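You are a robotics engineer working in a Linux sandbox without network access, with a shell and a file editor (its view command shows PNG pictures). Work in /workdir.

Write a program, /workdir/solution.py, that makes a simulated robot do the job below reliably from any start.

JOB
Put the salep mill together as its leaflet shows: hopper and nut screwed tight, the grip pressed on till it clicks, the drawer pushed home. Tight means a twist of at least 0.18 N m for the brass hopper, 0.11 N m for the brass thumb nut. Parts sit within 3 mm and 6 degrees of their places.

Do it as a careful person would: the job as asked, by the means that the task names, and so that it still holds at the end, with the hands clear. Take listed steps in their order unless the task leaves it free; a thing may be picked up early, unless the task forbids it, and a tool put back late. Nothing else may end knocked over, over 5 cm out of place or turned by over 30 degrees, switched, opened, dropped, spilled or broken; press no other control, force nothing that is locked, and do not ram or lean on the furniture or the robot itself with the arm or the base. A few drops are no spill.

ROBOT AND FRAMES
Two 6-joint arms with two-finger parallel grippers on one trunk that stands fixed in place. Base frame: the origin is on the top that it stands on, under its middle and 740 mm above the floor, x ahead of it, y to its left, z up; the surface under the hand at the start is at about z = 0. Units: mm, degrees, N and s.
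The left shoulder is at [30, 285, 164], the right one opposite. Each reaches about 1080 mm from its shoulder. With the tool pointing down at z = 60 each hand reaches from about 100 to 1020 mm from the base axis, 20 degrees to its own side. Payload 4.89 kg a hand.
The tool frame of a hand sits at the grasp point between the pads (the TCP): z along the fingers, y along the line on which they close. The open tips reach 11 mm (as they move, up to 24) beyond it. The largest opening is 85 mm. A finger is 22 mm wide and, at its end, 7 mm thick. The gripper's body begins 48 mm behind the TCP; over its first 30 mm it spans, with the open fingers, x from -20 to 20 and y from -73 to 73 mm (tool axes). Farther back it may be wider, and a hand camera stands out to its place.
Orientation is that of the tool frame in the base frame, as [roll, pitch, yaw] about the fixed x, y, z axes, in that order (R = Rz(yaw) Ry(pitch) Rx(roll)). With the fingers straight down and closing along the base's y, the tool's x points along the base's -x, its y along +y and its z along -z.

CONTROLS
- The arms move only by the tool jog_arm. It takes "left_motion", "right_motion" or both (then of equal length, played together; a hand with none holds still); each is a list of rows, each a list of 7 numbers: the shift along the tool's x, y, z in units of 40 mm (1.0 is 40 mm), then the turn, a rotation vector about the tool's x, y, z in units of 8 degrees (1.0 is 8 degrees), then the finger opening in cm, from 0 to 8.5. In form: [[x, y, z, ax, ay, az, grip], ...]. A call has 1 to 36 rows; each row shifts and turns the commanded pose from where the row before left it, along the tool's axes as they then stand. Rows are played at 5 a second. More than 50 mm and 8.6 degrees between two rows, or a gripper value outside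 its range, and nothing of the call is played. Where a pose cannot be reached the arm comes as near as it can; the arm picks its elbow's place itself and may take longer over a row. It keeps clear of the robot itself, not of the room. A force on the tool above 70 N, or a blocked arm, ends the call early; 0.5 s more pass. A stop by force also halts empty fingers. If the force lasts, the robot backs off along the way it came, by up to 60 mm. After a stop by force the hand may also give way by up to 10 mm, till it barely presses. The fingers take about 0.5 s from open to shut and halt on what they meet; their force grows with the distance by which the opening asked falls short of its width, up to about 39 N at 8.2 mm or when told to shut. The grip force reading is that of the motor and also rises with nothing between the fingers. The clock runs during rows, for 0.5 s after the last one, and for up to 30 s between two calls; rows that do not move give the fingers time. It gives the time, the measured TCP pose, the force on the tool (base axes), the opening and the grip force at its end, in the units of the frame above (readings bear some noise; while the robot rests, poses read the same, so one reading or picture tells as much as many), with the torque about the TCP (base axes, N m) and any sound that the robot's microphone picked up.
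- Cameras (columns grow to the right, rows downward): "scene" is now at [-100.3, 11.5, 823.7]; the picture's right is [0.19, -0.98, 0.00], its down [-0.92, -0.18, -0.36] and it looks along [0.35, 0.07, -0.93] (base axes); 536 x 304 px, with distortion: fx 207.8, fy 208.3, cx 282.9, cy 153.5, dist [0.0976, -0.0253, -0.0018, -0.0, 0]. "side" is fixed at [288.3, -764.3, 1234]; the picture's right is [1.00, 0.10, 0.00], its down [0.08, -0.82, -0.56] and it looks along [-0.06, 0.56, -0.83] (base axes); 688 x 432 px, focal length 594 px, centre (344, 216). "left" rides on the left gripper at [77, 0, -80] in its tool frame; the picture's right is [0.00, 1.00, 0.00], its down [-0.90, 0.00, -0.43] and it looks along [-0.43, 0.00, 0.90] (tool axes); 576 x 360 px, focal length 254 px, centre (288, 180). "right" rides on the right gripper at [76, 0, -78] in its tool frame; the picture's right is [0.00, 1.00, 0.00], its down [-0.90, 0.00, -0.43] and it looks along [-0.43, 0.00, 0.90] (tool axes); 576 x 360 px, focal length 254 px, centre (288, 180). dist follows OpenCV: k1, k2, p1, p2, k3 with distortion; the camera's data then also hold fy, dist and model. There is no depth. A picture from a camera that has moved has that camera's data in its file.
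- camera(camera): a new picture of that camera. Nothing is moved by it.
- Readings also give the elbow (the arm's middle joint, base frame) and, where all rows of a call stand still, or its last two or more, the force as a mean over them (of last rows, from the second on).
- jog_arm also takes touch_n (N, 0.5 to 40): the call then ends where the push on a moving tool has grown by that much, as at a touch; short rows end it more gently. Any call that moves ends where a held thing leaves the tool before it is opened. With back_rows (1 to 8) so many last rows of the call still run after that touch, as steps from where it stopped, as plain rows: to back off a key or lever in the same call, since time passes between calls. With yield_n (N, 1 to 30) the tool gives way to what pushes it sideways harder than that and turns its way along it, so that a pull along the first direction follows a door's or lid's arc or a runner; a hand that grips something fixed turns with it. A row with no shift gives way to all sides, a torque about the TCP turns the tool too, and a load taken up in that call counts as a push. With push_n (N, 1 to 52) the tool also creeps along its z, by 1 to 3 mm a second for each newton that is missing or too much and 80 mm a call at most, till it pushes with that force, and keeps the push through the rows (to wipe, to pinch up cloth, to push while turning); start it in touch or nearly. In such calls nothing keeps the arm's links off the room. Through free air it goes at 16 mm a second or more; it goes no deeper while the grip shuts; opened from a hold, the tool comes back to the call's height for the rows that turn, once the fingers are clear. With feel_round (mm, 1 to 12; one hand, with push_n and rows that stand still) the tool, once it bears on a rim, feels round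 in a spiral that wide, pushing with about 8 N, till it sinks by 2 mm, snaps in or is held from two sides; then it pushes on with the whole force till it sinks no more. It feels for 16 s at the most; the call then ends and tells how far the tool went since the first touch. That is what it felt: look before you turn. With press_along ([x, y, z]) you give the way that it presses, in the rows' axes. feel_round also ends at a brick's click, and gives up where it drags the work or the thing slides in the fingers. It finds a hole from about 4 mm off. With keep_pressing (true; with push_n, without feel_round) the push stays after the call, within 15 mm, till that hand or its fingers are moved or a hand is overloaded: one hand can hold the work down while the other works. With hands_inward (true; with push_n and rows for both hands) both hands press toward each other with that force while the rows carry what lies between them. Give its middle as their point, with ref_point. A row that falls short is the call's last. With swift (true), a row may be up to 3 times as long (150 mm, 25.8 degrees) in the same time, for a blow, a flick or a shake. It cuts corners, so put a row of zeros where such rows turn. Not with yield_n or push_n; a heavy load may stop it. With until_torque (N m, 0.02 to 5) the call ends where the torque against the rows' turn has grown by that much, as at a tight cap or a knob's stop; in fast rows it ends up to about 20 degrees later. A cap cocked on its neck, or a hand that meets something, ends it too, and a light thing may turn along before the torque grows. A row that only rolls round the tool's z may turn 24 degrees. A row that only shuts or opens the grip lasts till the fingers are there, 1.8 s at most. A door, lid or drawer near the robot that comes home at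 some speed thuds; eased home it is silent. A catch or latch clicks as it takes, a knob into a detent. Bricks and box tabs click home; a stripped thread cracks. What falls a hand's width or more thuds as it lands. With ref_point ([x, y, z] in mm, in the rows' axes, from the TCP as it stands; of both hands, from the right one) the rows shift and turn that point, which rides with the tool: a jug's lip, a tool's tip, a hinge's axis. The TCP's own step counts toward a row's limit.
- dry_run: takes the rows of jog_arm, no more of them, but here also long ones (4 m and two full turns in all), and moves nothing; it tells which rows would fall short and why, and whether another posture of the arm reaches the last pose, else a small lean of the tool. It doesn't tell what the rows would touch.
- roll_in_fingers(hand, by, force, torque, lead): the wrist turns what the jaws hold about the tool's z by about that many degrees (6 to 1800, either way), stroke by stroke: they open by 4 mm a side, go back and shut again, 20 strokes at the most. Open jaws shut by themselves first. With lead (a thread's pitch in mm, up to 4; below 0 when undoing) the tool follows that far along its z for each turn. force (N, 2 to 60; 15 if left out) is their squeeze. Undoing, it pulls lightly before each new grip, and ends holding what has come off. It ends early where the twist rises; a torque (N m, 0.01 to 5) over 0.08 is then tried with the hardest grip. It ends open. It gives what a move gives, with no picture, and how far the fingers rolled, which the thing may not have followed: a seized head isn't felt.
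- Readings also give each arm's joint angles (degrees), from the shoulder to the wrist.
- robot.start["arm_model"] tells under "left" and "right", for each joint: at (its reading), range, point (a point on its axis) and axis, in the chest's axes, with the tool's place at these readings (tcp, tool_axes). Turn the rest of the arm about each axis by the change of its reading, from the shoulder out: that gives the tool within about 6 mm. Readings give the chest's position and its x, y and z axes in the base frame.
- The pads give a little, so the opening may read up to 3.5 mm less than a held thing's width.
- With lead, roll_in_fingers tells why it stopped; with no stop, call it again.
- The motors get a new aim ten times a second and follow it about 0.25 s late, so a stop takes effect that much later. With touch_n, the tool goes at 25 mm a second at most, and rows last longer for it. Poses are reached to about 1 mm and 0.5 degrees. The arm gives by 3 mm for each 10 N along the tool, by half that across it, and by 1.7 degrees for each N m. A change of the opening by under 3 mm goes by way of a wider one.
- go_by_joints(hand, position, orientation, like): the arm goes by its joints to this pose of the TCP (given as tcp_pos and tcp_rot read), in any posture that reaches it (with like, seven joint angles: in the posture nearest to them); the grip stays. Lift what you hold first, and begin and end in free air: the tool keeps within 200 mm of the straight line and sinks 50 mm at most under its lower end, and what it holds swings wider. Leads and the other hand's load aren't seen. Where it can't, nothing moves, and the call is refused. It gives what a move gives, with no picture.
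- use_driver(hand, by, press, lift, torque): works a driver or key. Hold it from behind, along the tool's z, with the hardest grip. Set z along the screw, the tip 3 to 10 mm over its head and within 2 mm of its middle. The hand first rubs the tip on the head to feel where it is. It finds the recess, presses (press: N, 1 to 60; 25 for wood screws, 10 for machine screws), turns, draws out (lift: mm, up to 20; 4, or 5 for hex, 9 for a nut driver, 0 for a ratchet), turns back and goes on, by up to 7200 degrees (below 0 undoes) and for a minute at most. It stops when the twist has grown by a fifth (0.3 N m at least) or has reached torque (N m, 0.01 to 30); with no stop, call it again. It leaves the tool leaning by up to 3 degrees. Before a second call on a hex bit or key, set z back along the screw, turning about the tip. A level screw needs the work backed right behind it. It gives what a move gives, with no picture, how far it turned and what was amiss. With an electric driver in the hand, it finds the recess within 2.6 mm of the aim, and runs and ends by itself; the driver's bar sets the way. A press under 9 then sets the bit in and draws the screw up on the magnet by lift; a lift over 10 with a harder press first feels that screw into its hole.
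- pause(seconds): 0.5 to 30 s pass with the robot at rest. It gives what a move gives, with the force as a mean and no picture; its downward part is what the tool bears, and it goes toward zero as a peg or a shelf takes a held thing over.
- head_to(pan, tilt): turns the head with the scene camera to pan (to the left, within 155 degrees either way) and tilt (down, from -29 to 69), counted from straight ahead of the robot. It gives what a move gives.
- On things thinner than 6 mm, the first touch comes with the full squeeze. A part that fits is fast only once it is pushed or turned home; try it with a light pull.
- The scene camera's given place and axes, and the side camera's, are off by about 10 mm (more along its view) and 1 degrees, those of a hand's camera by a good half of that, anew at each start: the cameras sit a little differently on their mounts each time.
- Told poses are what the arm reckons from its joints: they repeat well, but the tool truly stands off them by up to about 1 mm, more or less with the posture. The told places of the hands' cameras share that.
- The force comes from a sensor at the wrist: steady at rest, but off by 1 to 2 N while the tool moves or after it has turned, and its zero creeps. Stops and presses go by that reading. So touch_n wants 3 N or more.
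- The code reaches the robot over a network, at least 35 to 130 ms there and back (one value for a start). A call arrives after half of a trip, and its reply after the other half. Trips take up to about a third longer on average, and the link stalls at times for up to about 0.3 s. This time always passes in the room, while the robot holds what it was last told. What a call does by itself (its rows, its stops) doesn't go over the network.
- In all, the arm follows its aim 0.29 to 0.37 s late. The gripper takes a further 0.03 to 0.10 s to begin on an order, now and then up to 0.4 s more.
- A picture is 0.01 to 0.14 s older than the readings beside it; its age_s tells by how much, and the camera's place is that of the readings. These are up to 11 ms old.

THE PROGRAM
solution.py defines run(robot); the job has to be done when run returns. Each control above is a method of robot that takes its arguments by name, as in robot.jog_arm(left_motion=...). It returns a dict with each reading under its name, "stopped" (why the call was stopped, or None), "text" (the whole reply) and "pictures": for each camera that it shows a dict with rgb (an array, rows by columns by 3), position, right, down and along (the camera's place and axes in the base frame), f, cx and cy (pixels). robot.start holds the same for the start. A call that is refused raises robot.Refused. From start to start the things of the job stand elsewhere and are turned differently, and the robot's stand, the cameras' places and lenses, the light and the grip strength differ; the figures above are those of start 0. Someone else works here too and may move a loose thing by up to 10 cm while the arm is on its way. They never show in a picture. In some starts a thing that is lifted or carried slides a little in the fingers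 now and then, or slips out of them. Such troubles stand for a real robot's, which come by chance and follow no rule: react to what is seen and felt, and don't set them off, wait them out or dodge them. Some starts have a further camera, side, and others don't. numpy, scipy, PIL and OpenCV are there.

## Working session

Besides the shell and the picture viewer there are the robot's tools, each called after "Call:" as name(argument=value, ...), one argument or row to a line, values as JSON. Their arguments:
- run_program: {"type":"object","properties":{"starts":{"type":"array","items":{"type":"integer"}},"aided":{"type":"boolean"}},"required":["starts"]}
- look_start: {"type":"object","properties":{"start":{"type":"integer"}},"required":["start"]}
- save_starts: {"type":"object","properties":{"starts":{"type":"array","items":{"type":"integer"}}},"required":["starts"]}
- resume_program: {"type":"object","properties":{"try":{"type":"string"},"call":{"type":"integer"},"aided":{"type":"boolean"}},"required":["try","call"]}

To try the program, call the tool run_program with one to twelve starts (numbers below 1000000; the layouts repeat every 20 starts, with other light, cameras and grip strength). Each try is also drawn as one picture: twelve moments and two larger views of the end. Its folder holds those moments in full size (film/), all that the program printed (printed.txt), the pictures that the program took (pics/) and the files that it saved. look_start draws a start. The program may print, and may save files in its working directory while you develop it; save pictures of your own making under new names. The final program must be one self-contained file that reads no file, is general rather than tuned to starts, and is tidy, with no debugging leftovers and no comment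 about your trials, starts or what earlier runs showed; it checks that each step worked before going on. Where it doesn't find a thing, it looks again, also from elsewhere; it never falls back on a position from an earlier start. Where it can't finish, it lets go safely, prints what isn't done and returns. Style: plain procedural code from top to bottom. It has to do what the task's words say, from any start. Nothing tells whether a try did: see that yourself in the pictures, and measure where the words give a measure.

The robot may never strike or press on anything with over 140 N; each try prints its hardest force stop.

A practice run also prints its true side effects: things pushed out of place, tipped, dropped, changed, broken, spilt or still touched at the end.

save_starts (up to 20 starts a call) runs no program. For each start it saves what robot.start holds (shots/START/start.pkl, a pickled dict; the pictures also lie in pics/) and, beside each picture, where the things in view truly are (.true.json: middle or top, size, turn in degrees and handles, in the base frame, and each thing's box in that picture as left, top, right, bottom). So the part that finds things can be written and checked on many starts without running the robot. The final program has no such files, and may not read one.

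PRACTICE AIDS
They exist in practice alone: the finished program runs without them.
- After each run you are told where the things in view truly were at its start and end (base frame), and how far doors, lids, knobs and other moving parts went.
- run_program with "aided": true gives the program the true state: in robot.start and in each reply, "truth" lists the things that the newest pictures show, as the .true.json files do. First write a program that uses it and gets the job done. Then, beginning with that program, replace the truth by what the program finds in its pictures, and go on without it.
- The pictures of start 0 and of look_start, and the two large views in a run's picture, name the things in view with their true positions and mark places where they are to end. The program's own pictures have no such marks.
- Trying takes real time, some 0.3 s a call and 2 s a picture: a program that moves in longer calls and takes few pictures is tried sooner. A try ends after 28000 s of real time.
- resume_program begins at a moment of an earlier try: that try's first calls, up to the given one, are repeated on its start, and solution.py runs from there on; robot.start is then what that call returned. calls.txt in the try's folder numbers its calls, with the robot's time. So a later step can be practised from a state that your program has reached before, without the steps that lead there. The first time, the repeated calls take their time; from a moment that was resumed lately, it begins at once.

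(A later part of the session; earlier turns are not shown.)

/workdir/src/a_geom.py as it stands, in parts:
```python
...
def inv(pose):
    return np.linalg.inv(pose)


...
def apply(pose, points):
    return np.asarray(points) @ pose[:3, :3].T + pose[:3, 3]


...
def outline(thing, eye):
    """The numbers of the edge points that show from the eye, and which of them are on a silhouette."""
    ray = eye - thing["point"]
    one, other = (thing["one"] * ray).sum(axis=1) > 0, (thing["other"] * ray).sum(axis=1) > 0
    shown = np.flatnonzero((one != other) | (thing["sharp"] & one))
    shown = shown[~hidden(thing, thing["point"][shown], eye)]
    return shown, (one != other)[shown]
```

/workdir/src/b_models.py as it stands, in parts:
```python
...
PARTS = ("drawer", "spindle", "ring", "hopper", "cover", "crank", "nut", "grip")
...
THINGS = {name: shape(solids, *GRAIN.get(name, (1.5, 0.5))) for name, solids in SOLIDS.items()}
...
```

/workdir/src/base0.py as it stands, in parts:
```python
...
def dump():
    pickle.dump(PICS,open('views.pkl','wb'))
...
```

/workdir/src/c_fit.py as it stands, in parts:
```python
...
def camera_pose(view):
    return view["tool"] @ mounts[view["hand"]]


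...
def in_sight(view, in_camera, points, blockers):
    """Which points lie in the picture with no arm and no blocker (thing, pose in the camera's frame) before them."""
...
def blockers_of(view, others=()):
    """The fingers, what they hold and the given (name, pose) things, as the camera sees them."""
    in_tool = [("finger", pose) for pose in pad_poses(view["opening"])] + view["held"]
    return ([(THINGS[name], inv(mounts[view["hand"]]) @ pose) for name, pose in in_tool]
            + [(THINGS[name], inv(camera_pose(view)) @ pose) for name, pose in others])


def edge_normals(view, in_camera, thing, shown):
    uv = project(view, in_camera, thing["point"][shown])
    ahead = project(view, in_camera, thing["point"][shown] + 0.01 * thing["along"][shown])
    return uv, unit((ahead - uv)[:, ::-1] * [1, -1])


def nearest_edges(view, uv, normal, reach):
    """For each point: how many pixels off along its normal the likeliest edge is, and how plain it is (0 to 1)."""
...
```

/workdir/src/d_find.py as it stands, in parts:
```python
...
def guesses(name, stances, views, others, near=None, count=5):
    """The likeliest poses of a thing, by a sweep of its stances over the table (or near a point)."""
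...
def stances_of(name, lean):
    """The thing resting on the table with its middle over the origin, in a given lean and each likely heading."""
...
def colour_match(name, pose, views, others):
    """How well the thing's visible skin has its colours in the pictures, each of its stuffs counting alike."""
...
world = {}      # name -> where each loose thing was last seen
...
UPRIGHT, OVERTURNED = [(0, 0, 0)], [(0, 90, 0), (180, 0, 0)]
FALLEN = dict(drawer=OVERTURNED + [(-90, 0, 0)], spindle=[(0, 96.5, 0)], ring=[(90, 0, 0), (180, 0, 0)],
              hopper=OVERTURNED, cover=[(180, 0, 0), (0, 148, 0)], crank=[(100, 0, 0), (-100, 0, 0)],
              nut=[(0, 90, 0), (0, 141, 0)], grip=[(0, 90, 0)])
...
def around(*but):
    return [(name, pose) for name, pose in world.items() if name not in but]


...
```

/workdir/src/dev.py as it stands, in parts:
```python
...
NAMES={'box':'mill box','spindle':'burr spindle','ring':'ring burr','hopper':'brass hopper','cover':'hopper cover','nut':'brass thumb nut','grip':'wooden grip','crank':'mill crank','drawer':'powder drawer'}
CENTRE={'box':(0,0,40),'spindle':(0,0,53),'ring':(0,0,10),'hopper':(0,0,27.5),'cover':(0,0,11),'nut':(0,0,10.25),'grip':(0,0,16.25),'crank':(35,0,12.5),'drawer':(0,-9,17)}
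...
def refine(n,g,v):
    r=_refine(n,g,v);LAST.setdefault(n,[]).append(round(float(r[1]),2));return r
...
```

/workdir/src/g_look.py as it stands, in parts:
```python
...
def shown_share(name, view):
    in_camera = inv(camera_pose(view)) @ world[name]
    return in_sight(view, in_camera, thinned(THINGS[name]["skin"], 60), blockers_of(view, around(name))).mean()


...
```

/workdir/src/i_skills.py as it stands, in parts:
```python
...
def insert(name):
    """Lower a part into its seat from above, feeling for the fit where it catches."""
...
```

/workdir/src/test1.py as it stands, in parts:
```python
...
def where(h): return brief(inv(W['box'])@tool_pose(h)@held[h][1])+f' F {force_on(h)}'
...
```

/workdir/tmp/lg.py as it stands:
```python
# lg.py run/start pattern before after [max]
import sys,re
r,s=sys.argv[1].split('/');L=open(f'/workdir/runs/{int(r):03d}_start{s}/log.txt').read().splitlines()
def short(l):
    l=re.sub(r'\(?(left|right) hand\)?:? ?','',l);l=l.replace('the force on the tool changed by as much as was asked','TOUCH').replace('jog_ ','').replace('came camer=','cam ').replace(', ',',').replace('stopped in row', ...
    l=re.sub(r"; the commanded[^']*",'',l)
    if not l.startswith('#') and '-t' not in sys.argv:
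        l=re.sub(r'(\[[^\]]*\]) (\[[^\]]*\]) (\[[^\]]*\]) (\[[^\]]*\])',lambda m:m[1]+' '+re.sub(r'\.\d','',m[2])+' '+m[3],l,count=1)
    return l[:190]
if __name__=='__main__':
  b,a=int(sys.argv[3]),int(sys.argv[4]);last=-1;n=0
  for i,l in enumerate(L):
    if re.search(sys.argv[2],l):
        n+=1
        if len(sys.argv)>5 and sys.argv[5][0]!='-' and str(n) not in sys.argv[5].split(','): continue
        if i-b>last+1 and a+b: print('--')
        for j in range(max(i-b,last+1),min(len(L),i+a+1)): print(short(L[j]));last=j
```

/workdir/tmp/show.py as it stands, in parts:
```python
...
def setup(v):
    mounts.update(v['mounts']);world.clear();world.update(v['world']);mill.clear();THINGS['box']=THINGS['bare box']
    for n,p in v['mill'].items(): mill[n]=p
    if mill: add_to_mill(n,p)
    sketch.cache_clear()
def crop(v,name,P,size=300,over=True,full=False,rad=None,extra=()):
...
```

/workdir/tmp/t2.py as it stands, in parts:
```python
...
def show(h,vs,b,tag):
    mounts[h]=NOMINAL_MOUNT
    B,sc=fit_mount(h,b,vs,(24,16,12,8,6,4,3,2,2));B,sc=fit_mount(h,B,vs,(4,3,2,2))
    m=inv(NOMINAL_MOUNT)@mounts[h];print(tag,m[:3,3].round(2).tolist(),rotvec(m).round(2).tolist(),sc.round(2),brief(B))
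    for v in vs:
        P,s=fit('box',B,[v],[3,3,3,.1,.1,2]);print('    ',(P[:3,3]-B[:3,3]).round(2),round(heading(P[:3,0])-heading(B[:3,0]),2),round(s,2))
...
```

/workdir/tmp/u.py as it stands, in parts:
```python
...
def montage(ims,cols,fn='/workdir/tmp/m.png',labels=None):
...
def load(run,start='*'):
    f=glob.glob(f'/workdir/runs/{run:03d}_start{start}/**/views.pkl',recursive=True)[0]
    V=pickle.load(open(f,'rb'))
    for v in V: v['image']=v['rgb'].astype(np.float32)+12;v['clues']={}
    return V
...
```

```bash
cd /workdir && ls runs/014_start17 runs/012_start0; grep -i -A12 'roll' runs/014_start17/log.txt | tail -28 | sed 's/jog_arm//;s/, /,/g' | cut -c1-170; cat src/test7.py | tail -18 | cut -c1-200
```

```text
runs/012_start0:
calls.txt
film
film.png
log.txt
pics
printed.txt
solution.py
views.pkl

runs/014_start17:
calls.txt
film
film.png
log.txt
pics
printed.txt
solution.py
views.pkl
4 roll_in_fingers {'hand': 'left','by': 720,'force': 10,'torque': 0.17,'lead': 1} 605.5 [304.1,-9.5,181.6] [178.9,-0.2,156.4] [1.4,3.7,0.5] [-0.52,0.17,0.08] 38.5 0.1 ['f
5 camera {'camera': 'right'} None       
# roll {'by': 720,'force': 10,'torque': 0.17,'lead': 1} 605.5 37.0 the twist at the wrist rose to the torque asked for [304.1,-9.5,181.6] yaw 156.4 tilt 178.9 0.08 nut-sp
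6  {'left_motion': 5} 607.4 [303.9,-9.5,181.5] [178.9,0.8,-155.8] [3.2,6.3,1.2] [-0.88,0.38,0.12] 35.9 0.0 
7  {'left_motion': 3} 609.0 [303.9,-9.4,181.7] [178.8,0.8,-155.8] [3.1,7.0,1.7] [-0.85,0.4,0.13] 25.9 40.4 
8  {'left_motion': 3} 610.3 [303.9,-9.1,181.6] [179.1,0.8,-156.7] [3.2,6.4,1.3] [-0.84,0.36,0.13] 25.9 39.7 
9  {'left_motion': 3} 611.6 [303.9,-9.1,181.6] [179.1,0.8,-157.7] [3.5,6.2,1.4] [-0.83,0.41,0.12] 25.9 39.9 
10  {'left_motion': 3} 613.0 [304.1,-9.0,181.5] [179.1,0.8,-158.7] [3.8,6.7,1.5] [-0.87,0.33,0.21] 25.9 39.9 
11  {'left_motion': 3} 614.4 [304.6,-9.4,181.5] [178.9,0.5,-159.4] [4.8,8.4,2.4] [-0.84,0.28,0.25] 25.9 40.0 
12  {'left_motion': 3} 615.7 [304.9,-9.5,181.5] [178.9,0.5,-160.2] [4.2,6.6,1.1] [-0.9,0.37,0.28] 25.9 39.5 
13  {'left_motion': 3} 617.3 [303.9,-9.5,181.4] [178.9,0.5,-160.8] [3.1,6.1,1.4] [-0.83,0.37,0.12] 35.9 0.1 
14 camera {'camera': 'right'} None       
# curve [0.01,0.0,0.09,0.13,0.16] drop on opening 0.16 nut-spindle -114.0 crank -87.0 tilt 1 z [152.0,174.0] box -136.0
15 roll_in_fingers {'hand': 'left','by': 720,'force': 10,'torque': 0.22,'lead': 1} 630.6 [303.5,-8.9,181.7] [178.8,-0.1,163.9] [1.5,4.2,1.3] [-0.59,0.16,0.09] 39.2 0.1 ['
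16 camera {'camera': 'right'} None       
# roll {'by': 720,'force': 10,'torque': 0.22,'lead': 1} 630.6 29.0 the twist at the wrist rose to the torque asked for [303.5,-8.9,181.7] yaw 163.9 tilt 178.8 0.09 nut-sp
17  {'left_motion': 5} 632.5 [303.5,-9.0,181.6] [179.1,0.8,-148.0] [4.0,6.3,1.5] [-0.86,0.49,0.15] 36.3 0.0 
18  {'left_motion': 3} 634.0 [303.6,-9.0,181.8] [179.1,0.8,-148.0] [3.8,6.4,1.7] [-0.9,0.43,0.15] 25.9 39.7 
19  {'left_motion': 3} 635.4 [303.8,-9.0,181.6] [179.1,0.8,-148.8] [4.1,6.7,0.9] [-0.92,0.44,0.25] 25.9 39.9 
20  {'left_motion': 3} 636.8 [304.1,-8.7,181.4] [179.1,0.7,-149.9] [4.7,6.0,1.7] [-0.87,0.42,0.31] 25.9 40.2 
21  {'left_motion': 3} 638.1 [304.3,-8.7,181.4] [179.1,0.7,-150.7] [4.4,6.1,1.5] [-0.87,0.39,0.28] 25.9 39.9 
22  {'left_motion': 3} 639.5 [304.2,-8.8,181.4] [179.1,0.8,-151.7] [4.7,6.2,1.1] [-0.85,0.43,0.28] 25.9 39.8 
23  {'left_motion': 3} 640.8 [303.7,-8.8,181.4] [179.2,1.0,-152.6] [5.9,6.9,1.4] [-0.86,0.34,0.28] 25.9 39.3 
24  {'left_motion': 3} 642.1 [303.9,-8.8,181.4] [179.1,1.0,-153.9] [5.3,6.1,1.2] [-0.79,0.41,0.3] 25.9 39.9 
25  {'left_motion': 3} 643.5 [304.0,-8.8,181.4] [179.1,0.9,-154.9] [6.1,6.6,1.5] [-0.9,0.31,0.32] 25.9 40.0 
26  {'left_motion': 3} 644.9 [303.8,-8.9,181.4] [179.1,1.0,-155.7] [5.8,6.3,1.4] [-0.83,0.27,0.32] 25.9 39.7 
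27  {'left_motion': 3} 646.2 [303.9,-8.9,181.4] [179.1,0.9,-156.9] [5.4,6.2,1.4] [-0.81,0.23,0.31] 25.9 40.3 
28  {'left_motion': 3} 647.5 [304.1,-8.8,181.4] [179.1,0.9,-157.7] [4.2,6.8,1.5] [-0.89,0.33,0.28] 25.9 39.6 
    for i in range(n):
        jog(h,[[0,0,0,0,0,step/8,0]]+still_rows(h,2));L.append(round(tz(h)-t0,2))
        if 'heard' in link['readings']['text']: L.append([l for l in link['readings']['text'].split('\n') if 'heard' in l])
        if abs(tz(h)-t0)>limit: break
    t1=tz(h);set_jaws(h,36);say('curve',L,'drop on opening',round(t1-tz(h),2),rel())
def run(robot):
    link.update(robot=Spy(robot),readings=robot.start)
    for h in HANDS: aims[h]=tool_pose(h);jaws[h]=min(85,opening_of(h))
    try:
        h='left';set_jaws('right',26);say(rel())
        jog(h,[[0,0,0,0,0,-3,3.6]]*6)
        roll(h,by=720,force=10,torque=0.17,lead=1)
        jog(h,[[0,0,0,0,0,-3,3.6]]*2+[[0,0,0,0,0,0,3.6]]*3)
        curve(h,.16,1,16)
        roll(h,by=720,force=10,torque=0.22,lead=1)
        jog(h,[[0,0,0,0,0,-3,3.6]]*2+[[0,0,0,0,0,0,3.6]]*3)
        curve(h,.25,1,16);curve(h,.7,2,16)
    finally: dump()
```

```bash
cd /workdir && grep '^#' runs/014_start17/log.txt | sed 's/, /,/g;s/the twist at the wrist rose to the torque asked for/TW/' | cut -c1-260; grep -h '^#' runs/010_start17/log.txt | grep -i -E 'roll|curve' | sed 's/, /,/g;s/the twist at the wrist rose to the torque asked for/TW/' | cut -c1-220 | tail -12
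```

```text
# nut-spindle -70.0 crank -83.0 tilt 1 z [152.0,173.0] box -136.0
# roll {'by': 720,'force': 10,'torque': 0.17,'lead': 1} 605.5 37.0 TW [304.1,-9.5,181.6] yaw 156.4 tilt 178.9 0.08 nut-spindle -112.0 crank -84.0 tilt 2 z [152.0,174.0] box -136.0
# curve [0.01,0.0,0.09,0.13,0.16] drop on opening 0.16 nut-spindle -114.0 crank -87.0 tilt 1 z [152.0,174.0] box -136.0
# roll {'by': 720,'force': 10,'torque': 0.22,'lead': 1} 630.6 29.0 TW [303.5,-8.9,181.7] yaw 163.9 tilt 178.8 0.09 nut-spindle -132.0 crank -86.0 tilt 2 z [152.0,174.0] box -136.0
# curve [0.1,0.16,0.13,0.13,0.13,0.15,0.17,0.17,0.16,0.13,0.14,0.12,0.16,0.23,0.2,0.2] drop on opening 0.26 nut-spindle -143.0 crank -87.0 tilt 2 z [152.0,173.0] box -136.0
# curve [0.23,0.18,0.14,0.1,0.08,0.06,0.13,0.19,0.26,0.33,0.24,0.22,0.2,0.19,0.2,0.18] drop on opening 0.19 nut-spindle -155.0 crank -87.0 tilt 2 z [152.0,174.0] box -136.0
# roll {'by': 1800,'force': 10,'torque': 0.05,'lead': 1} 454.4 1010.0 None [] [303.1,-7.6,184.7] yaw -20.2 tilt 179.2 -0.05
# roll {'by': 1800,'force': 10,'torque': 0.05,'lead': 1} 514.6 900.0 None [] [302.4,-7.8,182.0] yaw -19.8 tilt 179.1 -0.07
# roll {'by': 1800,'force': 10,'torque': 0.05,'lead': 1} 550.1 325.0 TW ['stopped: the twist at the wrist rose to the torque asked for'] [303.0,-7.6,181.5] yaw 49.4 tilt 178.6 -0.03
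```

```bash
cd /workdir && export OMP_NUM_THREADS=1 OPENBLAS_NUM_THREADS=1; python tmp/lg.py 16/9 'missed its opening' 6 0; python tmp/lg.py 16/9 'does not sit' 12 0; python tmp/lg.py 16/6 'STEP insert ring' 0 130 | grep -E '^#|cam' | grep -v -E 'SETBACK|box' | cut -c1-130 | sed -E 's/^[0-9]+ cam \w+ [0-9.]+ +//' | tr '\n' ' ' | sed 's/view/\nview/g' | cut -c1-250
```

```text
--
50 left_=10 touch=6 141.6 [251.6,-118.0,59.0] [-178,0,99] [-0.6,-0.1,-0.9] 58.9 38.9 
51 cam left 141.6       view 19
# load drawer [0.48,0.48] [-0.0,0.1,0.0] [-0.2,0.0,-0.0]  ERR [-0.3,-0.3,0.7] true y9.0 t2
# follow box [0.6] d0.0 [230.2,9.0,0.0] y9.2 t0.0 ERR [0.2,-1.0,0.0] true y9.0 t0 
52 left_=16 touch=5 143.5 [250.4,-112.3,59.3] [-178,0,99] [1.1,0.4,-0.8] 58.4 38.2 ['ST 5 TOUCH']
53 left_=3 144.8 [251.1,-118.7,57.9] [-178,1,99] [0.6,0.4,-0.9] 58.4 38.3 
# SETBACK the drawer missed its opening 
--
116 left_=2 256.6 [236.3,17.9,118.0] [-179,-24,-140] [-0.2,0.1,-0.8] 38.9 38.6 
117 left_=2 257.8 [235.1,17.9,117.7] [-179,-24,-140] [-0.4,-0.7,-0.5] 38.9 38.8 
118 left_=9 touch=5 260.3 [235.3,18.1,106.3] [-179,-24,-140] [0.4,0.4,-1.1] 38.9 38.5 
# height_over [0.5,-0.3,1.5] y-0.2 t0.1 
# height_over [0.5,-0.3,1.5] y-0.2 t0.1 
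# height_over [0.5,-0.3,1.5] y-0.2 t0.1 
119 left_=3 261.8 [235.3,18.2,106.3] [-179,-24,-139] [-0.6,0.1,-0.5] 49.2 0.1 
120 left_=5 263.6 [235.7,18.6,202.4] [-179,-24,-139] [0.2,-0.2,-0.7] 49.2 0.0 
121 cam left 263.6       view 35
# follow box [0.55] d0.4 [229.7,12.2,-0.0] y10.2 t0.0 ERR [-0.3,-0.8,-0.0] true y10.0 t0 
# sight_box [229.6,12.2,-0.0] y10.2 t0.0 0.55 
# sight_part ring [-0.2,0.4,72.9] y179.1 t0.4 0.71 
# SETBACK the ring does not sit in its seat 
# STEP insert ring call 88 t 208.8 # choose_grasp ring None  # choose_grasp ring None  # choose_grasp ring left [14.4,3.8,16.0] y-165.0 t90.0 [-22. 267.  56.  60.  30. -15.]  
view 29 # follow ring [0.54] d2.2 [176.4,363.7,6.7] y-72.2 t25.8 ERR [-0.2,-0.8,-1.3] true y109.0 t24  
view 30 # follow ring [0.49,0.47,0.48,0.48,0.17] d1.8 [176.2,363.7,8.4] y-70.8 t25.3 ERR [-0.2,-0.8,0.5] true y109.0 t24  
view 31 # load ring [0.53,0.55] [0.1,-0.3,0.2] [0.0,0.3,-0.1]  ERR [0.4,-0.5,0.9] true y110.0 t24 # TRULY MOVED ring burr [189.0,200.0,28.0] 165.0 [191.0,200.0,20.0] 164.0 0 # choose_grasp ring left [8.5,-2.3,34.9] y165.0 t155.0 [-37. 121. 125.  -3. 
view 32 # follow ring [0.59] d29.9 [191.4,199.9,10.0] y-16.0 t0.0 ERR [0.4,-0.1,0.0] true y164.0 t0  # choose_grasp ring left [7.6,-4.4,34.9] y150.0 t155.0 [-34. 249. 142.  24.   5. -11.]  
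view 33 # follow ring [0.6] d0.6 [191.9,199.7,10.0] y-16.6 t0.0 ERR [0.9,-0.3,0.0] true y164.0 t0  
view 34 # follow ring [0.51] d1.4 [191.3,200.1,10.0] y-15.2 t0.0 ERR [0.3,0.1,0.0] true y164.0 t0  
view 35 # load ring [0.55,0.55] [-0.1,-0.5,-0.1] [-0.0,0.1,0.1]  ERR [-0.3,-0.1,-0.2] true y164.0 t0 
view 36 
view 37 # spot ring [161.3,221.7,26.8] y-93.0 t90.7 0.64 ERR [-60.7,89.1,5.7] true y171.0 t136  # choose_grasp ring None  # choose_grasp ring None  # choose_grasp ring left [12.9,7.4,16.0] y-150.0 t90.0 [-38. 108. 124.   4.   7.  36.]  
view 38 
view 39 # spot ring [213.9,137.0,20.0] y15.8 t180.0 0.43 ERR [1.9,4.0,-11.0] true y171.0 t136  
view 40 # spot ring [184.7,169.1,19.6] y-2.3 t90.0 0.49 ERR [-27.7,26.1,-1.4] true y171.0 t136  # choose_grasp ring None  # choose_grasp ring None  # choose_grasp ring left [10.5,10.5,16.0] y-135.0 t90.0 [-34. 180. 121.   6.  -4. 122.]  
view 41 # follow ring [0.37,0.28,0.27,0.28] d18.5 [181.3,166.1,27.2] y-18.2 t108.3 ERR [-31.2,23.6,3.0] true y171.0 t136  
view 42 # choose_grasp ring None  # choose_grasp ring None  # choose_grasp ring left [10.5,10.5,16.0] y-135.0 t90.0 [-48. 255. 129.  16.  10. 137.]  
view 43 # follow ring [0.28,0.2,0.19,0.2] d7.6 [178.0,161.7,24.1] y-20.0 t112.5 ERR [-33.7,19.4,-0.7] true y171.0 t136  
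view 44 
view 45 # spot ring [161.8,205.5,29.2] y-83.6 t87.2 0.52 ERR [-60.2,72.9,8.7] true y171.0 t136  # choose_grasp ring left [16.0,0.0,29.4] y180.0 t130.0 [-77. 147.  75.   5.  40.  70.]  
view 46 
view 47 
view 48 # spot ring [162.3,238.8,19.2] y74.4 t86.1 0.51 ERR [-59.6,106.2,-1.1] true y171.0 t136  # choose_grasp ring None  # choose_grasp ring None  # choose_grasp ring left [12.9,-7.4,16.0] y150.0 t90.0 [-37. 127. 124.  11.   9.  35.]  
view 49 
view 50 # spot ring [216.7,145.5,-0.4] y-50.0 t2.7 0.39 ERR [4.5,12.0,-11.4] true y171.0 t136 (3s) 
view 51 # spot ring [216.3,140.3,-0.0] y-171.8 t0.0 0.36 ERR [4.3,7.3,-11.0] true y171.0 t136  # spot ring [220.9,141.3,-0.0] y-173.0 t0.0 0.35 ERR [8.9,8.3,-11.0] true y171.0 t136 (4s) 
view 52 # spot ring [221.1,141.0,-0.0] y-15.9 t0.0 0.45 ERR [9.1,8.0,-11.0] true y171.0 t136  # choose_grasp ring left [0.0,8.8,34.9] y-90.0 t155.0 [-11. 120.  95.   2. -25.  84.]  
view 53 # follow ring [0.34,0.32,0.31,0.31] d3.4 [218.6,141.7,-0.0] y-19.2 t0.0 ERR [6.6,8.7,-11.0] true y171.0 t136  # follow hopper [0.55] d2.2 [411.8,51.5,-0.0] y-0.8 t0.0 ERR [-0.2,0.5,-0.5] true y150.0 t0  
view 54 
view 55 
view 56 # spot ring [164.4,269.9,29.9] y-7.9 t86.1 0.58 ERR [-57.6,137.3,9.6] true y171.0 t136  # choose_grasp ring None  
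```

```bash
cd /workdir && export OMP_NUM_THREADS=1 OPENBLAS_NUM_THREADS=1; python tmp/show.py 16 6 full 36 38 46 53
```

```text
(no output)
```

View /workdir/tmp/m.png

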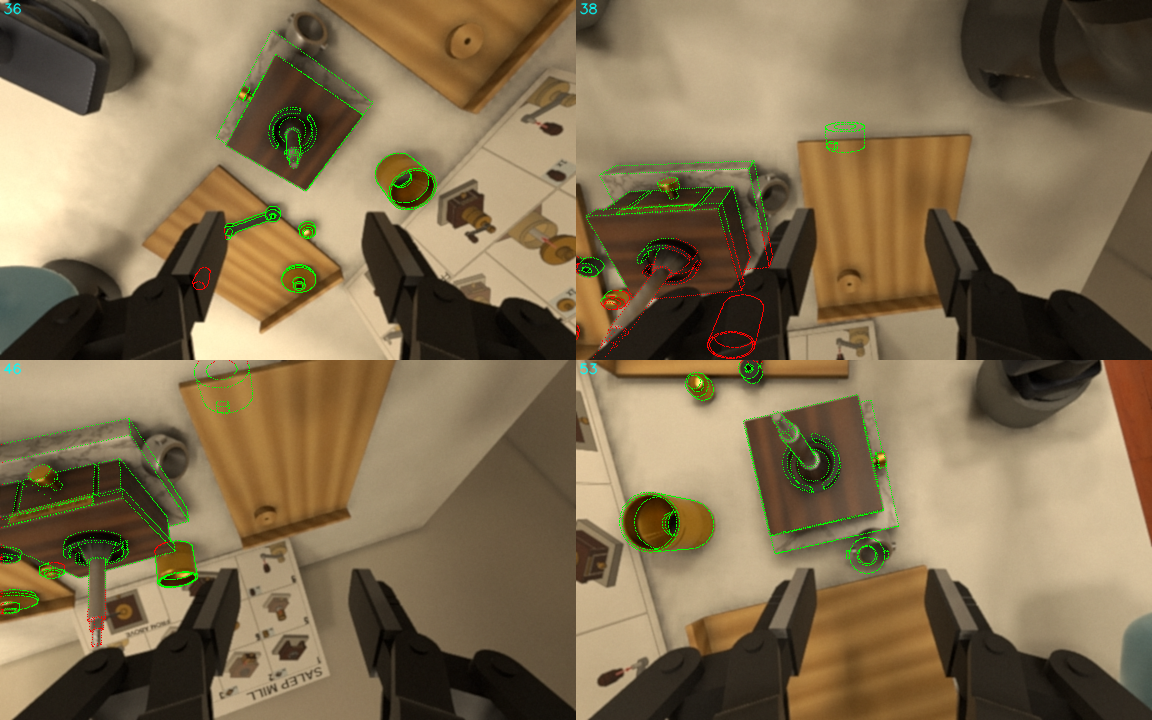

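```bash
cd /workdir && export OMP_NUM_THREADS=1 OPENBLAS_NUM_THREADS=1; cat > tmp/mk.py <<'E'
# collect true / false single-view matches
exec(open('/workdir/tmp/show.py').read())
rng=np.random.default_rng(0);R=[]
for rs in sys.argv[2:]:
    r,s=rs.split('/');V=pickle.load(open(f'/workdir/runs/{int(r):03d}_start{s}/views.pkl','rb'))
    for i,v in enumerate(V):
        if len(v['world'])<5 or len(v['truth'])<9 or v['by'][-1] not in('take','look_at'): continue
        v['image']=v['rgb'].astype(np.float32)+12;v['clues']={};setup(v)
        for n,P in list(world.items()):
            if n in PARTS+('box',) and np.linalg.norm(apply(P,CENTRE[n])-v['truth'][NAMES[n]]['centre'])<3 and np.linalg.norm(P[:2,3]-v['tool'][:2,3])<170 and shown_share(n,v)>.5:
                R.append((rs,i,n,refine(n,P,[v])[0],1))
        if rng.random()<.35:
            for n in ('ring',rng.choice(['spindle','crank','drawer','grip','nut','cover','hopper'])):
                found=[refine(n,g,[v]) for lean in UPRIGHT+FALLEN[n] for g in guesses(n,stances_of(n,lean),[v],around(n),(v['tool'][:3,3],190),3)]
                found=[f for f in found if np.linalg.norm((apply(f[0],CENTRE[n])-v['truth'][NAMES[n]]['centre'])[:2])>60]
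                for f in sorted(found,key=lambda f:-f[1])[:2]: R.append((rs,i,n,f[0],0))
        v['clues']={};v['image']=None
pickle.dump(R,open(f'/workdir/tmp/{sys.argv[1]}.pkl','wb'));print(len(R))
E
time (python tmp/mk.py m1 16/0 16/6 16/3 & python tmp/mk.py m2 16/12 16/13 16/9; wait)
```

```text
258
382
real	5m0.508s
user	8m50.547s
sys	0m1.575s
```

```bash
cd /workdir && export OMP_NUM_THREADS=1 OPENBLAS_NUM_THREADS=1; cat > tmp/ev.py <<'E'
exec(open('/workdir/tmp/show.py').read())
R=sum([pickle.load(open(f'/workdir/tmp/{k}.pkl','rb')) for k in('m1','m2')],[]);cur=None;out=[];ims=[]
for rs,i,n,P,ok in R:
    if cur is None or cur[0]!=rs: r,s=rs.split('/');V=pickle.load(open(f'/workdir/runs/{int(r):03d}_start{s}/views.pkl','rb'))
    if cur!=(rs,i):
        v=dict(V[i]);v['image']=v['rgb'].astype(np.float32)+12;v['clues']={};setup(v);cur=rs,i;K={}
        for m,Q in world.items():
            C=inv(camera_pose(v))@Q;th=THINGS[m];s=outline(th,inv(C)[:3,3])[0];s=s[in_sight(v,C,th['point'][s],[])]
            if len(s): K[m]=np.hstack(edge_normals(v,C,th,s))
    th=THINGS[n];C=inv(camera_pose(v))@P;s,sil=outline(th,inv(C)[:3,3]);vis=in_sight(v,C,th['point'][s],blockers_of(v,around(n)));s,sil=s[vis],sil[vis]
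    if len(s)<5: continue
    uv,nm=edge_normals(v,C,th,s);o,p=nearest_edges(v,uv,nm,2)
    k=np.vstack([x for m,x in K.items() if m!=n]+[np.zeros((1,4))]);d,j=cKDTree(k[:,:2]).query(uv)
    taken=(d<5)&(np.abs(((uv-k[j,:2])*k[j,2:]).sum(1))<2.5)&(np.abs((nm*k[j,2:]).sum(1))>.95)
    out.append(dict(id=(rs,i),n=n,ok=ok,uv=uv,nm=nm,o=o,p=p,sil=sil,taken=taken,vis=vis.mean(),col=colour_match(n,P,[v],around(n)),im=crop(v,n,P,140),P=P))
pickle.dump(out,open('/workdir/tmp/ev.pkl','wb'))
E
python tmp/ev.py; cat > tmp/ev2.py <<'E'
import pickle,numpy as np,sys
sys.path.insert(0,'/workdir/tmp');from u import *
from scipy.spatial import cKDTree
D=pickle.load(open('/workdir/tmp/ev.pkl','rb'))
def score(d,dedupe,expl,iso,vis):
    met=d['p']*np.exp(-(d['o']/.9)**2);w=np.ones(len(met))
    if dedupe: w=1/cKDTree(d['uv']).query_ball_point(d['uv'],1.5,return_length=True);w/=w.mean()
    if expl: met=met*np.where(d['taken'],expl,1)
    s=w@met/(w.sum()+5)
    if iso:
        a=np.radians(np.arange(0,180,15));c=(d['nm']@[np.cos(a),np.sin(a)])**4*w[:,None];s=(1-iso)*s+iso*(met@c/(c.sum(0)+2)).min()
    return s*(.5+.5*min(1,d['col']/.6))*(min(1,.4+d['vis']) if vis else 1)
for m in [(0,0,0,0),(1,0,0,0),(0,.3,0,0),(0,0,.5,0),(0,0,1,0),(0,.3,.5,0),(1,.3,.5,0),(0,.3,1,0),(0,.3,.5,1)]:
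    S=np.array([score(d,*m) for d in D]);ok=np.array([d['ok'] for d in D])>0
    print(m,'true',np.percentile(S[ok],[0,2,10,50]).round(2),'false',np.percentile(S[~ok],[100,98,90,50]).round(2),'inv',(S[ok][:,None]<S[~ok]).mean().round(4))
S=np.array([score(d,0,.3,.5,0) for d in D]);o=np.argsort(S);k=[i for i in o if ok[i]][:16]+[i for i in o[::-1] if not ok[i]][:16]
montage([D[i]['im'] for i in k],8,labels=[f"{D[i]['n']} {S[i]:.2f}" for i in k])
E
python tmp/ev2.py
```

```text
(0, 0, 0, 0) true [0.34 0.42 0.49 0.66] false [0.89 0.61 0.53 0.33] inv 0.049
(1, 0, 0, 0) true [0.31 0.42 0.5  0.66] false [0.68 0.55 0.39 0.28] inv 0.0146
(0, 0.3, 0, 0) true [0.34 0.42 0.49 0.66] false [0.64 0.44 0.33 0.2 ] inv 0.0042
(0, 0, 0.5, 0) true [0.32 0.4  0.47 0.63] false [0.6  0.47 0.37 0.26] inv 0.0079
(0, 0, 1, 0) true [0.3  0.39 0.45 0.6 ] false [0.49 0.36 0.3  0.16] inv 0.0019
(0, 0.3, 0.5, 0) true [0.32 0.4  0.47 0.62] false [0.5  0.35 0.27 0.17] inv 0.0011
(1, 0.3, 0.5, 0) true [0.31 0.4  0.47 0.63] false [0.48 0.31 0.26 0.15] inv 0.0006
(0, 0.3, 1, 0) true [0.3  0.39 0.44 0.59] false [0.44 0.31 0.24 0.14] inv 0.0007
(0, 0.3, 0.5, 1) true [0.32 0.39 0.47 0.62] false [0.5  0.34 0.27 0.17] inv 0.0012
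```

View /workdir/tmp/m.png

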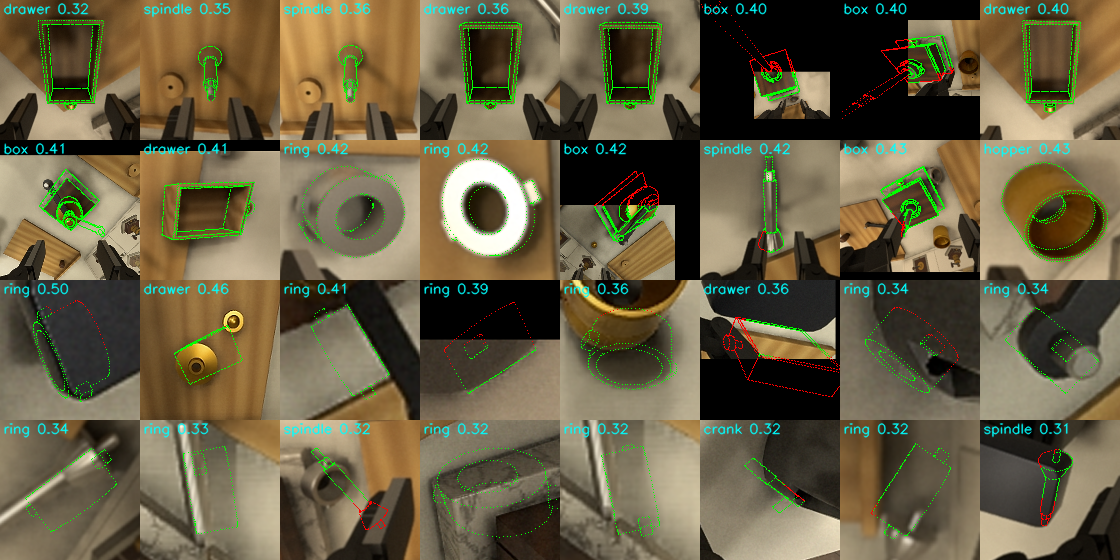

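```bash
cd /workdir && wc -l src/*.py && cat build.py && cat src/a_geom.py src/b_models.py
```

```text
   172 src/a_geom.py
    72 src/b_models.py
    54 src/base0.py
   122 src/c_fit.py
   265 src/d_find.py
    91 src/dev.py
   122 src/e_arm.py
   125 src/f_move.py
   190 src/g_look.py
   125 src/h_plan.py
   387 src/i_skills.py
    57 src/j_run.py
    80 src/old_motion.py
    77 src/test1.py
    42 src/test2.py
    39 src/test3.py
    37 src/test4.py
    21 src/test5.py
    35 src/test6.py
    26 src/test7.py
  2139 total
import glob,sys,pickle
s=''.join(open(f).read() for f in sorted(glob.glob('/workdir/src/[a-k]_*.py')))
a=sys.argv[1:]
if a[:1]!=['final']:
    s+=open('/workdir/src/dev.py').read()
    if len(a)>=2:
        S=pickle.load(open(glob.glob(f'/workdir/runs/{a[0]}/**/states.pkl',recursive=True)[0],'rb'))
        s+=f'RESUME={S[int(a[1])]!r}\nCOUNT={int(a[2]) if len(a)>2 else 99}\n'
    else: s+='RESUME=None\n'+(a[0]+'\n' if a else '')
open('/workdir/solution.py','w').write(s);compile(s,'solution.py','exec')
import functools
import itertools

import cv2
import numpy as np
from scipy import ndimage
from scipy.optimize import linprog
from scipy.spatial import cKDTree
from scipy.spatial.distance import cdist
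from scipy.spatial.transform import Rotation

# ---------------------------------------------------------------- poses (4 x 4 matrices; mm, degrees)

UP = np.array([0.0, 0.0, 1.0])


def shift(x=0.0, y=0.0, z=0.0):
    pose = np.eye(4)
    pose[:3, 3] = x, y, z
    return pose


def turn(x=0.0, y=0.0, z=0.0):
    """The pose of a rotation vector."""
    pose = np.eye(4)
    pose[:3, :3] = cv2.Rodrigues(np.radians(np.array([x, y, z], float)))[0]
    return pose


def inv(pose):
    return np.linalg.inv(pose)


def unit(v):
    v = np.asarray(v, float)
    return v / np.maximum(np.linalg.norm(v, axis=-1, keepdims=True), 1e-9)


def apply(pose, points):
    return np.asarray(points) @ pose[:3, :3].T + pose[:3, 3]


def rotvec(pose):
    return Rotation.from_matrix(pose[:3, :3]).as_rotvec(degrees=True)


def wrap(angle, period=360.0):
    return (angle + period / 2) % period - period / 2


def heading(v):
    return float(np.degrees(np.arctan2(v[1], v[0])))


def tilt(pose):
    return float(np.degrees(np.arccos(np.clip(pose[2, 2], -1, 1))))


def nudged(pose, x, about=(0, 0, 0)):
    """The pose shifted by x[:3] and turned by x[3:6] (outer axes) about one of its own points."""
    centre = apply(pose, about)
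    return shift(*(centre + x[:3])) @ turn(*x[3:6]) @ shift(*-centre) @ pose


# ---------------------------------------------------------------- solids and their outlines

SIDES = 48


def in_polygon(corners, u, v):
    inside = np.zeros(u.shape, bool)
    for (u0, v0), (u1, v1) in zip(corners, np.roll(corners, -1, axis=0)):
        if v0 != v1:
            inside ^= ((v0 > v) != (v1 > v)) & (u < u0 + (v - v0) * (u1 - u0) / (v1 - v0))
    return inside


def arc(radius, first=0.0, last=360.0 - 360.0 / SIDES, count=SIDES):
    angles = np.radians(np.linspace(first, last, count))
    return radius * np.c_[np.cos(angles), np.sin(angles)]


def lathe(stuff, profile, pose=np.eye(4)):
    """A turned solid; the profile lists (radius, height) up the outside and down the inside."""
    profile = np.array(profile, float)
    rings = np.array([np.c_[arc(max(r, 1e-3)), np.full(SIDES, z)] for r, z in profile])
    return dict(stuff=stuff, pose=pose, rings=rings,
                inside=lambda p: in_polygon(profile, np.hypot(p[:, 0], p[:, 1]), p[:, 2]))


def prism(stuff, corners, low, high, pose=np.eye(4)):
    """An outline (counter-clockwise) drawn up from one height to another."""
    corners = np.array(corners, float)
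    side = unit(np.roll(corners, -1, axis=0) - corners)
    inset = corners + 1e-2 * (side + np.roll(side, 1, axis=0)) @ [[0, 1], [-1, 0]]
    rings = np.array([np.c_[c, np.full(len(c), z)]
                      for c, z in ((inset, low), (corners, low), (corners, high), (inset, high))])
    return dict(stuff=stuff, pose=pose, rings=rings, capped=True,
                inside=lambda p: in_polygon(corners, p[:, 0], p[:, 1]) & (p[:, 2] >= low) & (p[:, 2] < high))


def block(stuff, x0, x1, y0, y1, low, high):
    return prism(stuff, [(x0, y0), (x1, y0), (x1, y1), (x0, y1)], low, high)


def edges_of(solid, gap):
    """Points along a solid's edges, each with its direction and the normals of its two faces."""
    a = apply(solid["pose"], solid["rings"])
    b, c = np.roll(a, -1, axis=1), np.roll(a, -1, axis=0)
    normal = unit(np.cross(np.roll(c, -1, axis=1) - a, c - b))
    real = np.ptp(a, axis=1).max(axis=1) > 0.1
    if solid.get("capped"):
        real[[0, -1]] = False
    rows = []
    for i in np.flatnonzero(real):
        walked = 0.0
        for j in range(a.shape[1]):
            length = np.linalg.norm(b[i, j] - a[i, j])
            count = int((walked + length) / gap + 0.37) - int(walked / gap + 0.37)
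            walked += length
            sides = [(b[i, j], normal[i - 1, j], count)]
            if real[(i + 1) % len(real)]:
                sides.append((c[i, j], normal[i, j - 1], int(np.linalg.norm(c[i, j] - a[i, j]) / gap + 0.37)))
            for end, other, count in sides:
                rows += [(a[i, j] + (k + 0.5) / count * (end - a[i, j]), end - a[i, j], normal[i, j], other)
                         for k in range(count)]
    return rows


def shape(solids, gap, cell):
    """All that is needed to look for a thing and to keep clear of it."""
    point, along, one, other = map(np.array, zip(*[row for s in solids for row in edges_of(s, gap)]))
    corners = np.vstack([apply(s["pose"], s["rings"].reshape(-1, 3)) for s in solids])
    low, high = corners.min(axis=0), corners.max(axis=0)
    origin = low - 2.5 * cell
    size = np.ceil((high - low) / cell).astype(int) + 6
    stuff = np.zeros(size, np.uint8)
    for s in solids:
        own = apply(s["pose"], s["rings"].reshape(-1, 3))
        span = tuple(slice(int(a), int(b) + 2) for a, b in zip((own.min(axis=0) - origin) / cell,
                                                               (own.max(axis=0) - origin) / cell))
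        centres = origin + cell * np.mgrid[span].reshape(3, -1).T
        stuff[span][s["inside"](apply(inv(s["pose"]), centres)).reshape(stuff[span].shape)] = s["stuff"]
    core = ndimage.binary_erosion(stuff > 0)
    skin = np.argwhere((stuff > 0) & ~core)
    skin = skin[np.unique((skin * cell / (2 * gap)).astype(int), axis=0, return_index=True)[1]]
    return dict(point=point, along=unit(along), one=one, other=other, sharp=(one * other).sum(axis=1) < 0.8,
                core=core, origin=origin, cell=cell, middle=(low + high) / 2,
                radius=np.linalg.norm(corners - (low + high) / 2, axis=1).max(),
                skin=origin + cell * skin, stuff=stuff[tuple(skin.T)])


def hidden(thing, points, eye):
    """Which points the thing hides from the eye (all in its own frame)."""
    start, ray = (points - thing["origin"]) / thing["cell"] + 0.5, unit(eye - points) + 1e-9
    one, other = -start / ray, (thing["core"].shape - start) / ray
    enter, leave = np.maximum(np.minimum(one, other).max(axis=1), 1 / min(thing["cell"], 1)), np.maximum(one, other).min(axis=1)
    near = leave > enter
    if near.any():
        steps = np.minimum(enter[near, None] + np.arange(0, (leave - enter).max(), 2.5), leave[near, None])
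        index = [(start[near, k, None] + ray[near, k, None] * steps).astype(np.int32) for k in range(3)]
        near[near] = thing["core"].ravel()[np.ravel_multi_index(index, thing["core"].shape, mode="clip")].any(axis=1)
    return near


def outline(thing, eye):
    """The numbers of the edge points that show from the eye, and which of them are on a silhouette."""
    ray = eye - thing["point"]
    one, other = (thing["one"] * ray).sum(axis=1) > 0, (thing["other"] * ray).sum(axis=1) > 0
    shown = np.flatnonzero((one != other) | (thing["sharp"] & one))
    shown = shown[~hidden(thing, thing["point"][shown], eye)]
    return shown, (one != other)[shown]


# ---------------------------------------------------------------- the things (origin: on the axis, at the foot)

WALNUT, WOOD, BRASS, STEEL, IRON, PALE = range(1, 7)
HEX = arc(3 ** -0.5, 30, 330, 6)
CRANK_THROW = 72.0
PARTS = ("drawer", "spindle", "ring", "hopper", "cover", "crank", "nut", "grip")
ROUND = ("spindle", "hopper", "cover", "nut", "grip")


def make_solids():
    half_collar = np.vstack([arc(24.25, 13, 167, 22), arc(20.55, 164.6, 15.4, 22)])
    box = [
        block(PALE, -69.6, 69.6, -69.6, 69.6, 0, 21.6),
        prism(WALNUT, [(-49.7, -49.7), (-32, -49.7), (-32, 40), (32, 40), (32, -49.7), (49.7, -49.7),
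                       (49.7, 49.7), (-49.7, 49.7)], 21.6, 60),
        block(WALNUT, -52.55, 52.55, -52.55, 52.55, 60, 69.9),
        block(BRASS, -30, 30, -52.9, -52.55, 62, 69.6),
        prism(IRON, half_collar, 69.9, 80), prism(IRON, -half_collar, 69.9, 80),
        lathe(IRON, [(3.28, 70.3), (8.06, 70.3), (8.06, 70.6), (3.28, 70.6)])]
    drawer = [
        prism(WOOD, [(-28.4, -44.4), (28.4, -44.4), (28.4, 44.4), (-28.4, 44.4), (-28.4, -44.399), (-25.2, -41.199),
                     (-25.2, 41.2), (25.2, 41.2), (25.2, -41.2), (-25.2, -41.2)], 0, 33.6),
        block(WOOD, -25.2, 25.2, -41.2, 41.2, 0, 4),
        lathe(BRASS, [(0, 0), (3.7, 0), (3.7, 10.3), (7.8, 10.3), (7.8, 17.6), (0, 17.6)],
              shift(0, -44.4, 17.2) @ turn(90, 0, 0))]
    spindle = [
        lathe(STEEL, [(0, 0), (2.6, 0), (2.6, 11.8), (14.2, 11.8), (7.7, 29.4), (6, 29.4), (6, 84), (0, 84)]),
        prism(STEEL, 8.05 * HEX, 84, 93), lathe(STEEL, [(0, 93), (2.95, 93), (2.95, 105), (0, 105)])]
    ring = [
        lathe(STEEL, [(15.6, 0), (19.6, 0), (19.6, 20), (10.9, 20), (9.7, 12)]),
        block(STEEL, 19.3, 24, -4.2, 4.2, 4, 9.5), block(STEEL, -24, -19.3, -4.2, 4.2, 4, 9.5)]
    hopper = [lathe(BRASS, [(24.7, 0), (28.85, 0), (28.95, 55), (26.4, 55), (26.4, 42), (12.8, 24), (12.8, 20), (24.7, 20)])]
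    cover = [lathe(BRASS, [(23.5, 0), (25.9, 0), (25.9, 6), (29, 6), (29, 10), (10, 12.7), (10, 21.8), (6.6, 21.8),
                           (6.6, 6), (23.5, 6)])]
    eye = np.vstack([arc(11.05, 30, 389.99, SIDES + 1), 8.45 * arc(3 ** -0.5, 389.99, 30, 7)])
    crank = [
        prism(IRON, eye, 0, 9),
        prism(IRON, np.vstack([[(9.4, 5.7), (9.4, -5.7)], arc(9.1, -141, 141, 36) + [CRANK_THROW, 0]]), 1, 8.7),
        lathe(STEEL, [(0, 8.7), (3.95, 8.7), (3.95, 24.6), (0, 24.6)], shift(CRANK_THROW))]
    nut = [lathe(BRASS, [(0, 8), (3.05, 8), (3.05, 0), (7.4, 0), (7.4, 4.1), (12.85, 4.1), (12.85, 13.2), (7.8, 13.2),
                         (7.05, 17.8), (3.5, 19.8), (0, 20.5)])]
    grip = [lathe(WALNUT, [(0, 16), (3.9, 16), (3.9, 0), (8.9, 0), (9.3, 4), (11.7, 12.8), (11.95, 25.8), (9.05, 31),
                           (0, 32.5)])]
    board = [block(WOOD, -135, 127, -100, 100, 0, 10), block(WOOD, 127, 135, -100, 100, 0, 32)]
    puck = [lathe(WOOD, [(3, 10), (16.5, 10), (16.5, 22), (3, 22)], shift(70, -50))]
    panels = ([(x, x + 100, y, y + 88) for x in (-200, -100, 0, 100) for y in (99, 187)]
              + [(-200, -100, 11, 99), (-100, 50, 11, 99), (50, 200, 11, 99)])
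    sheet = ([block(PALE, -210, 210, 0, 304, -4, -0.2), block(PALE, -207, 207, 8, 300, -12, -4),
              block(WALNUT, 93, 147, 21, 75, -4, 0.2)]
             + [block(PALE, *panel, -0.2, 0) for panel in panels])
    leaflet = [dict(solid, pose=shift(-96, 0, 2) @ turn(0, 0, -90) @ turn(60, 0, 0)) for solid in sheet]
    finger = [block(IRON, -12, 12, -1, 14, -39, 1), block(IRON, -20, 20, -1, 40, -70, -26)]
    return {"box": box, "drawer": drawer, "spindle": spindle, "ring": ring, "hopper": hopper, "cover": cover,
            "crank": crank, "nut": nut, "grip": grip, "left board": board + puck, "right board": board,
            "leaflet": leaflet, "finger": finger}


SOLIDS = make_solids()
GRAIN = {"box": (2.0, 1.0), "left board": (3.0, 1.0), "right board": (3.0, 1.0), "leaflet": (6.0, 2.5), "finger": (6.0, 1.5)}
THINGS = {name: shape(solids, *GRAIN.get(name, (1.5, 0.5))) for name, solids in SOLIDS.items()}
THINGS["bare box"] = THINGS["box"]


def tip_reach(opening):
    """How far the finger tips stand out beyond the TCP."""
    return 11 + 57.15 * (np.sqrt(1 - (opening / 114.3 - 0.095) ** 2) - 0.761)


def pad_poses(opening):
    return [turn(0, 0, side) @ shift(0, opening / 2, tip_reach(opening)) for side in (0, 180)]
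```

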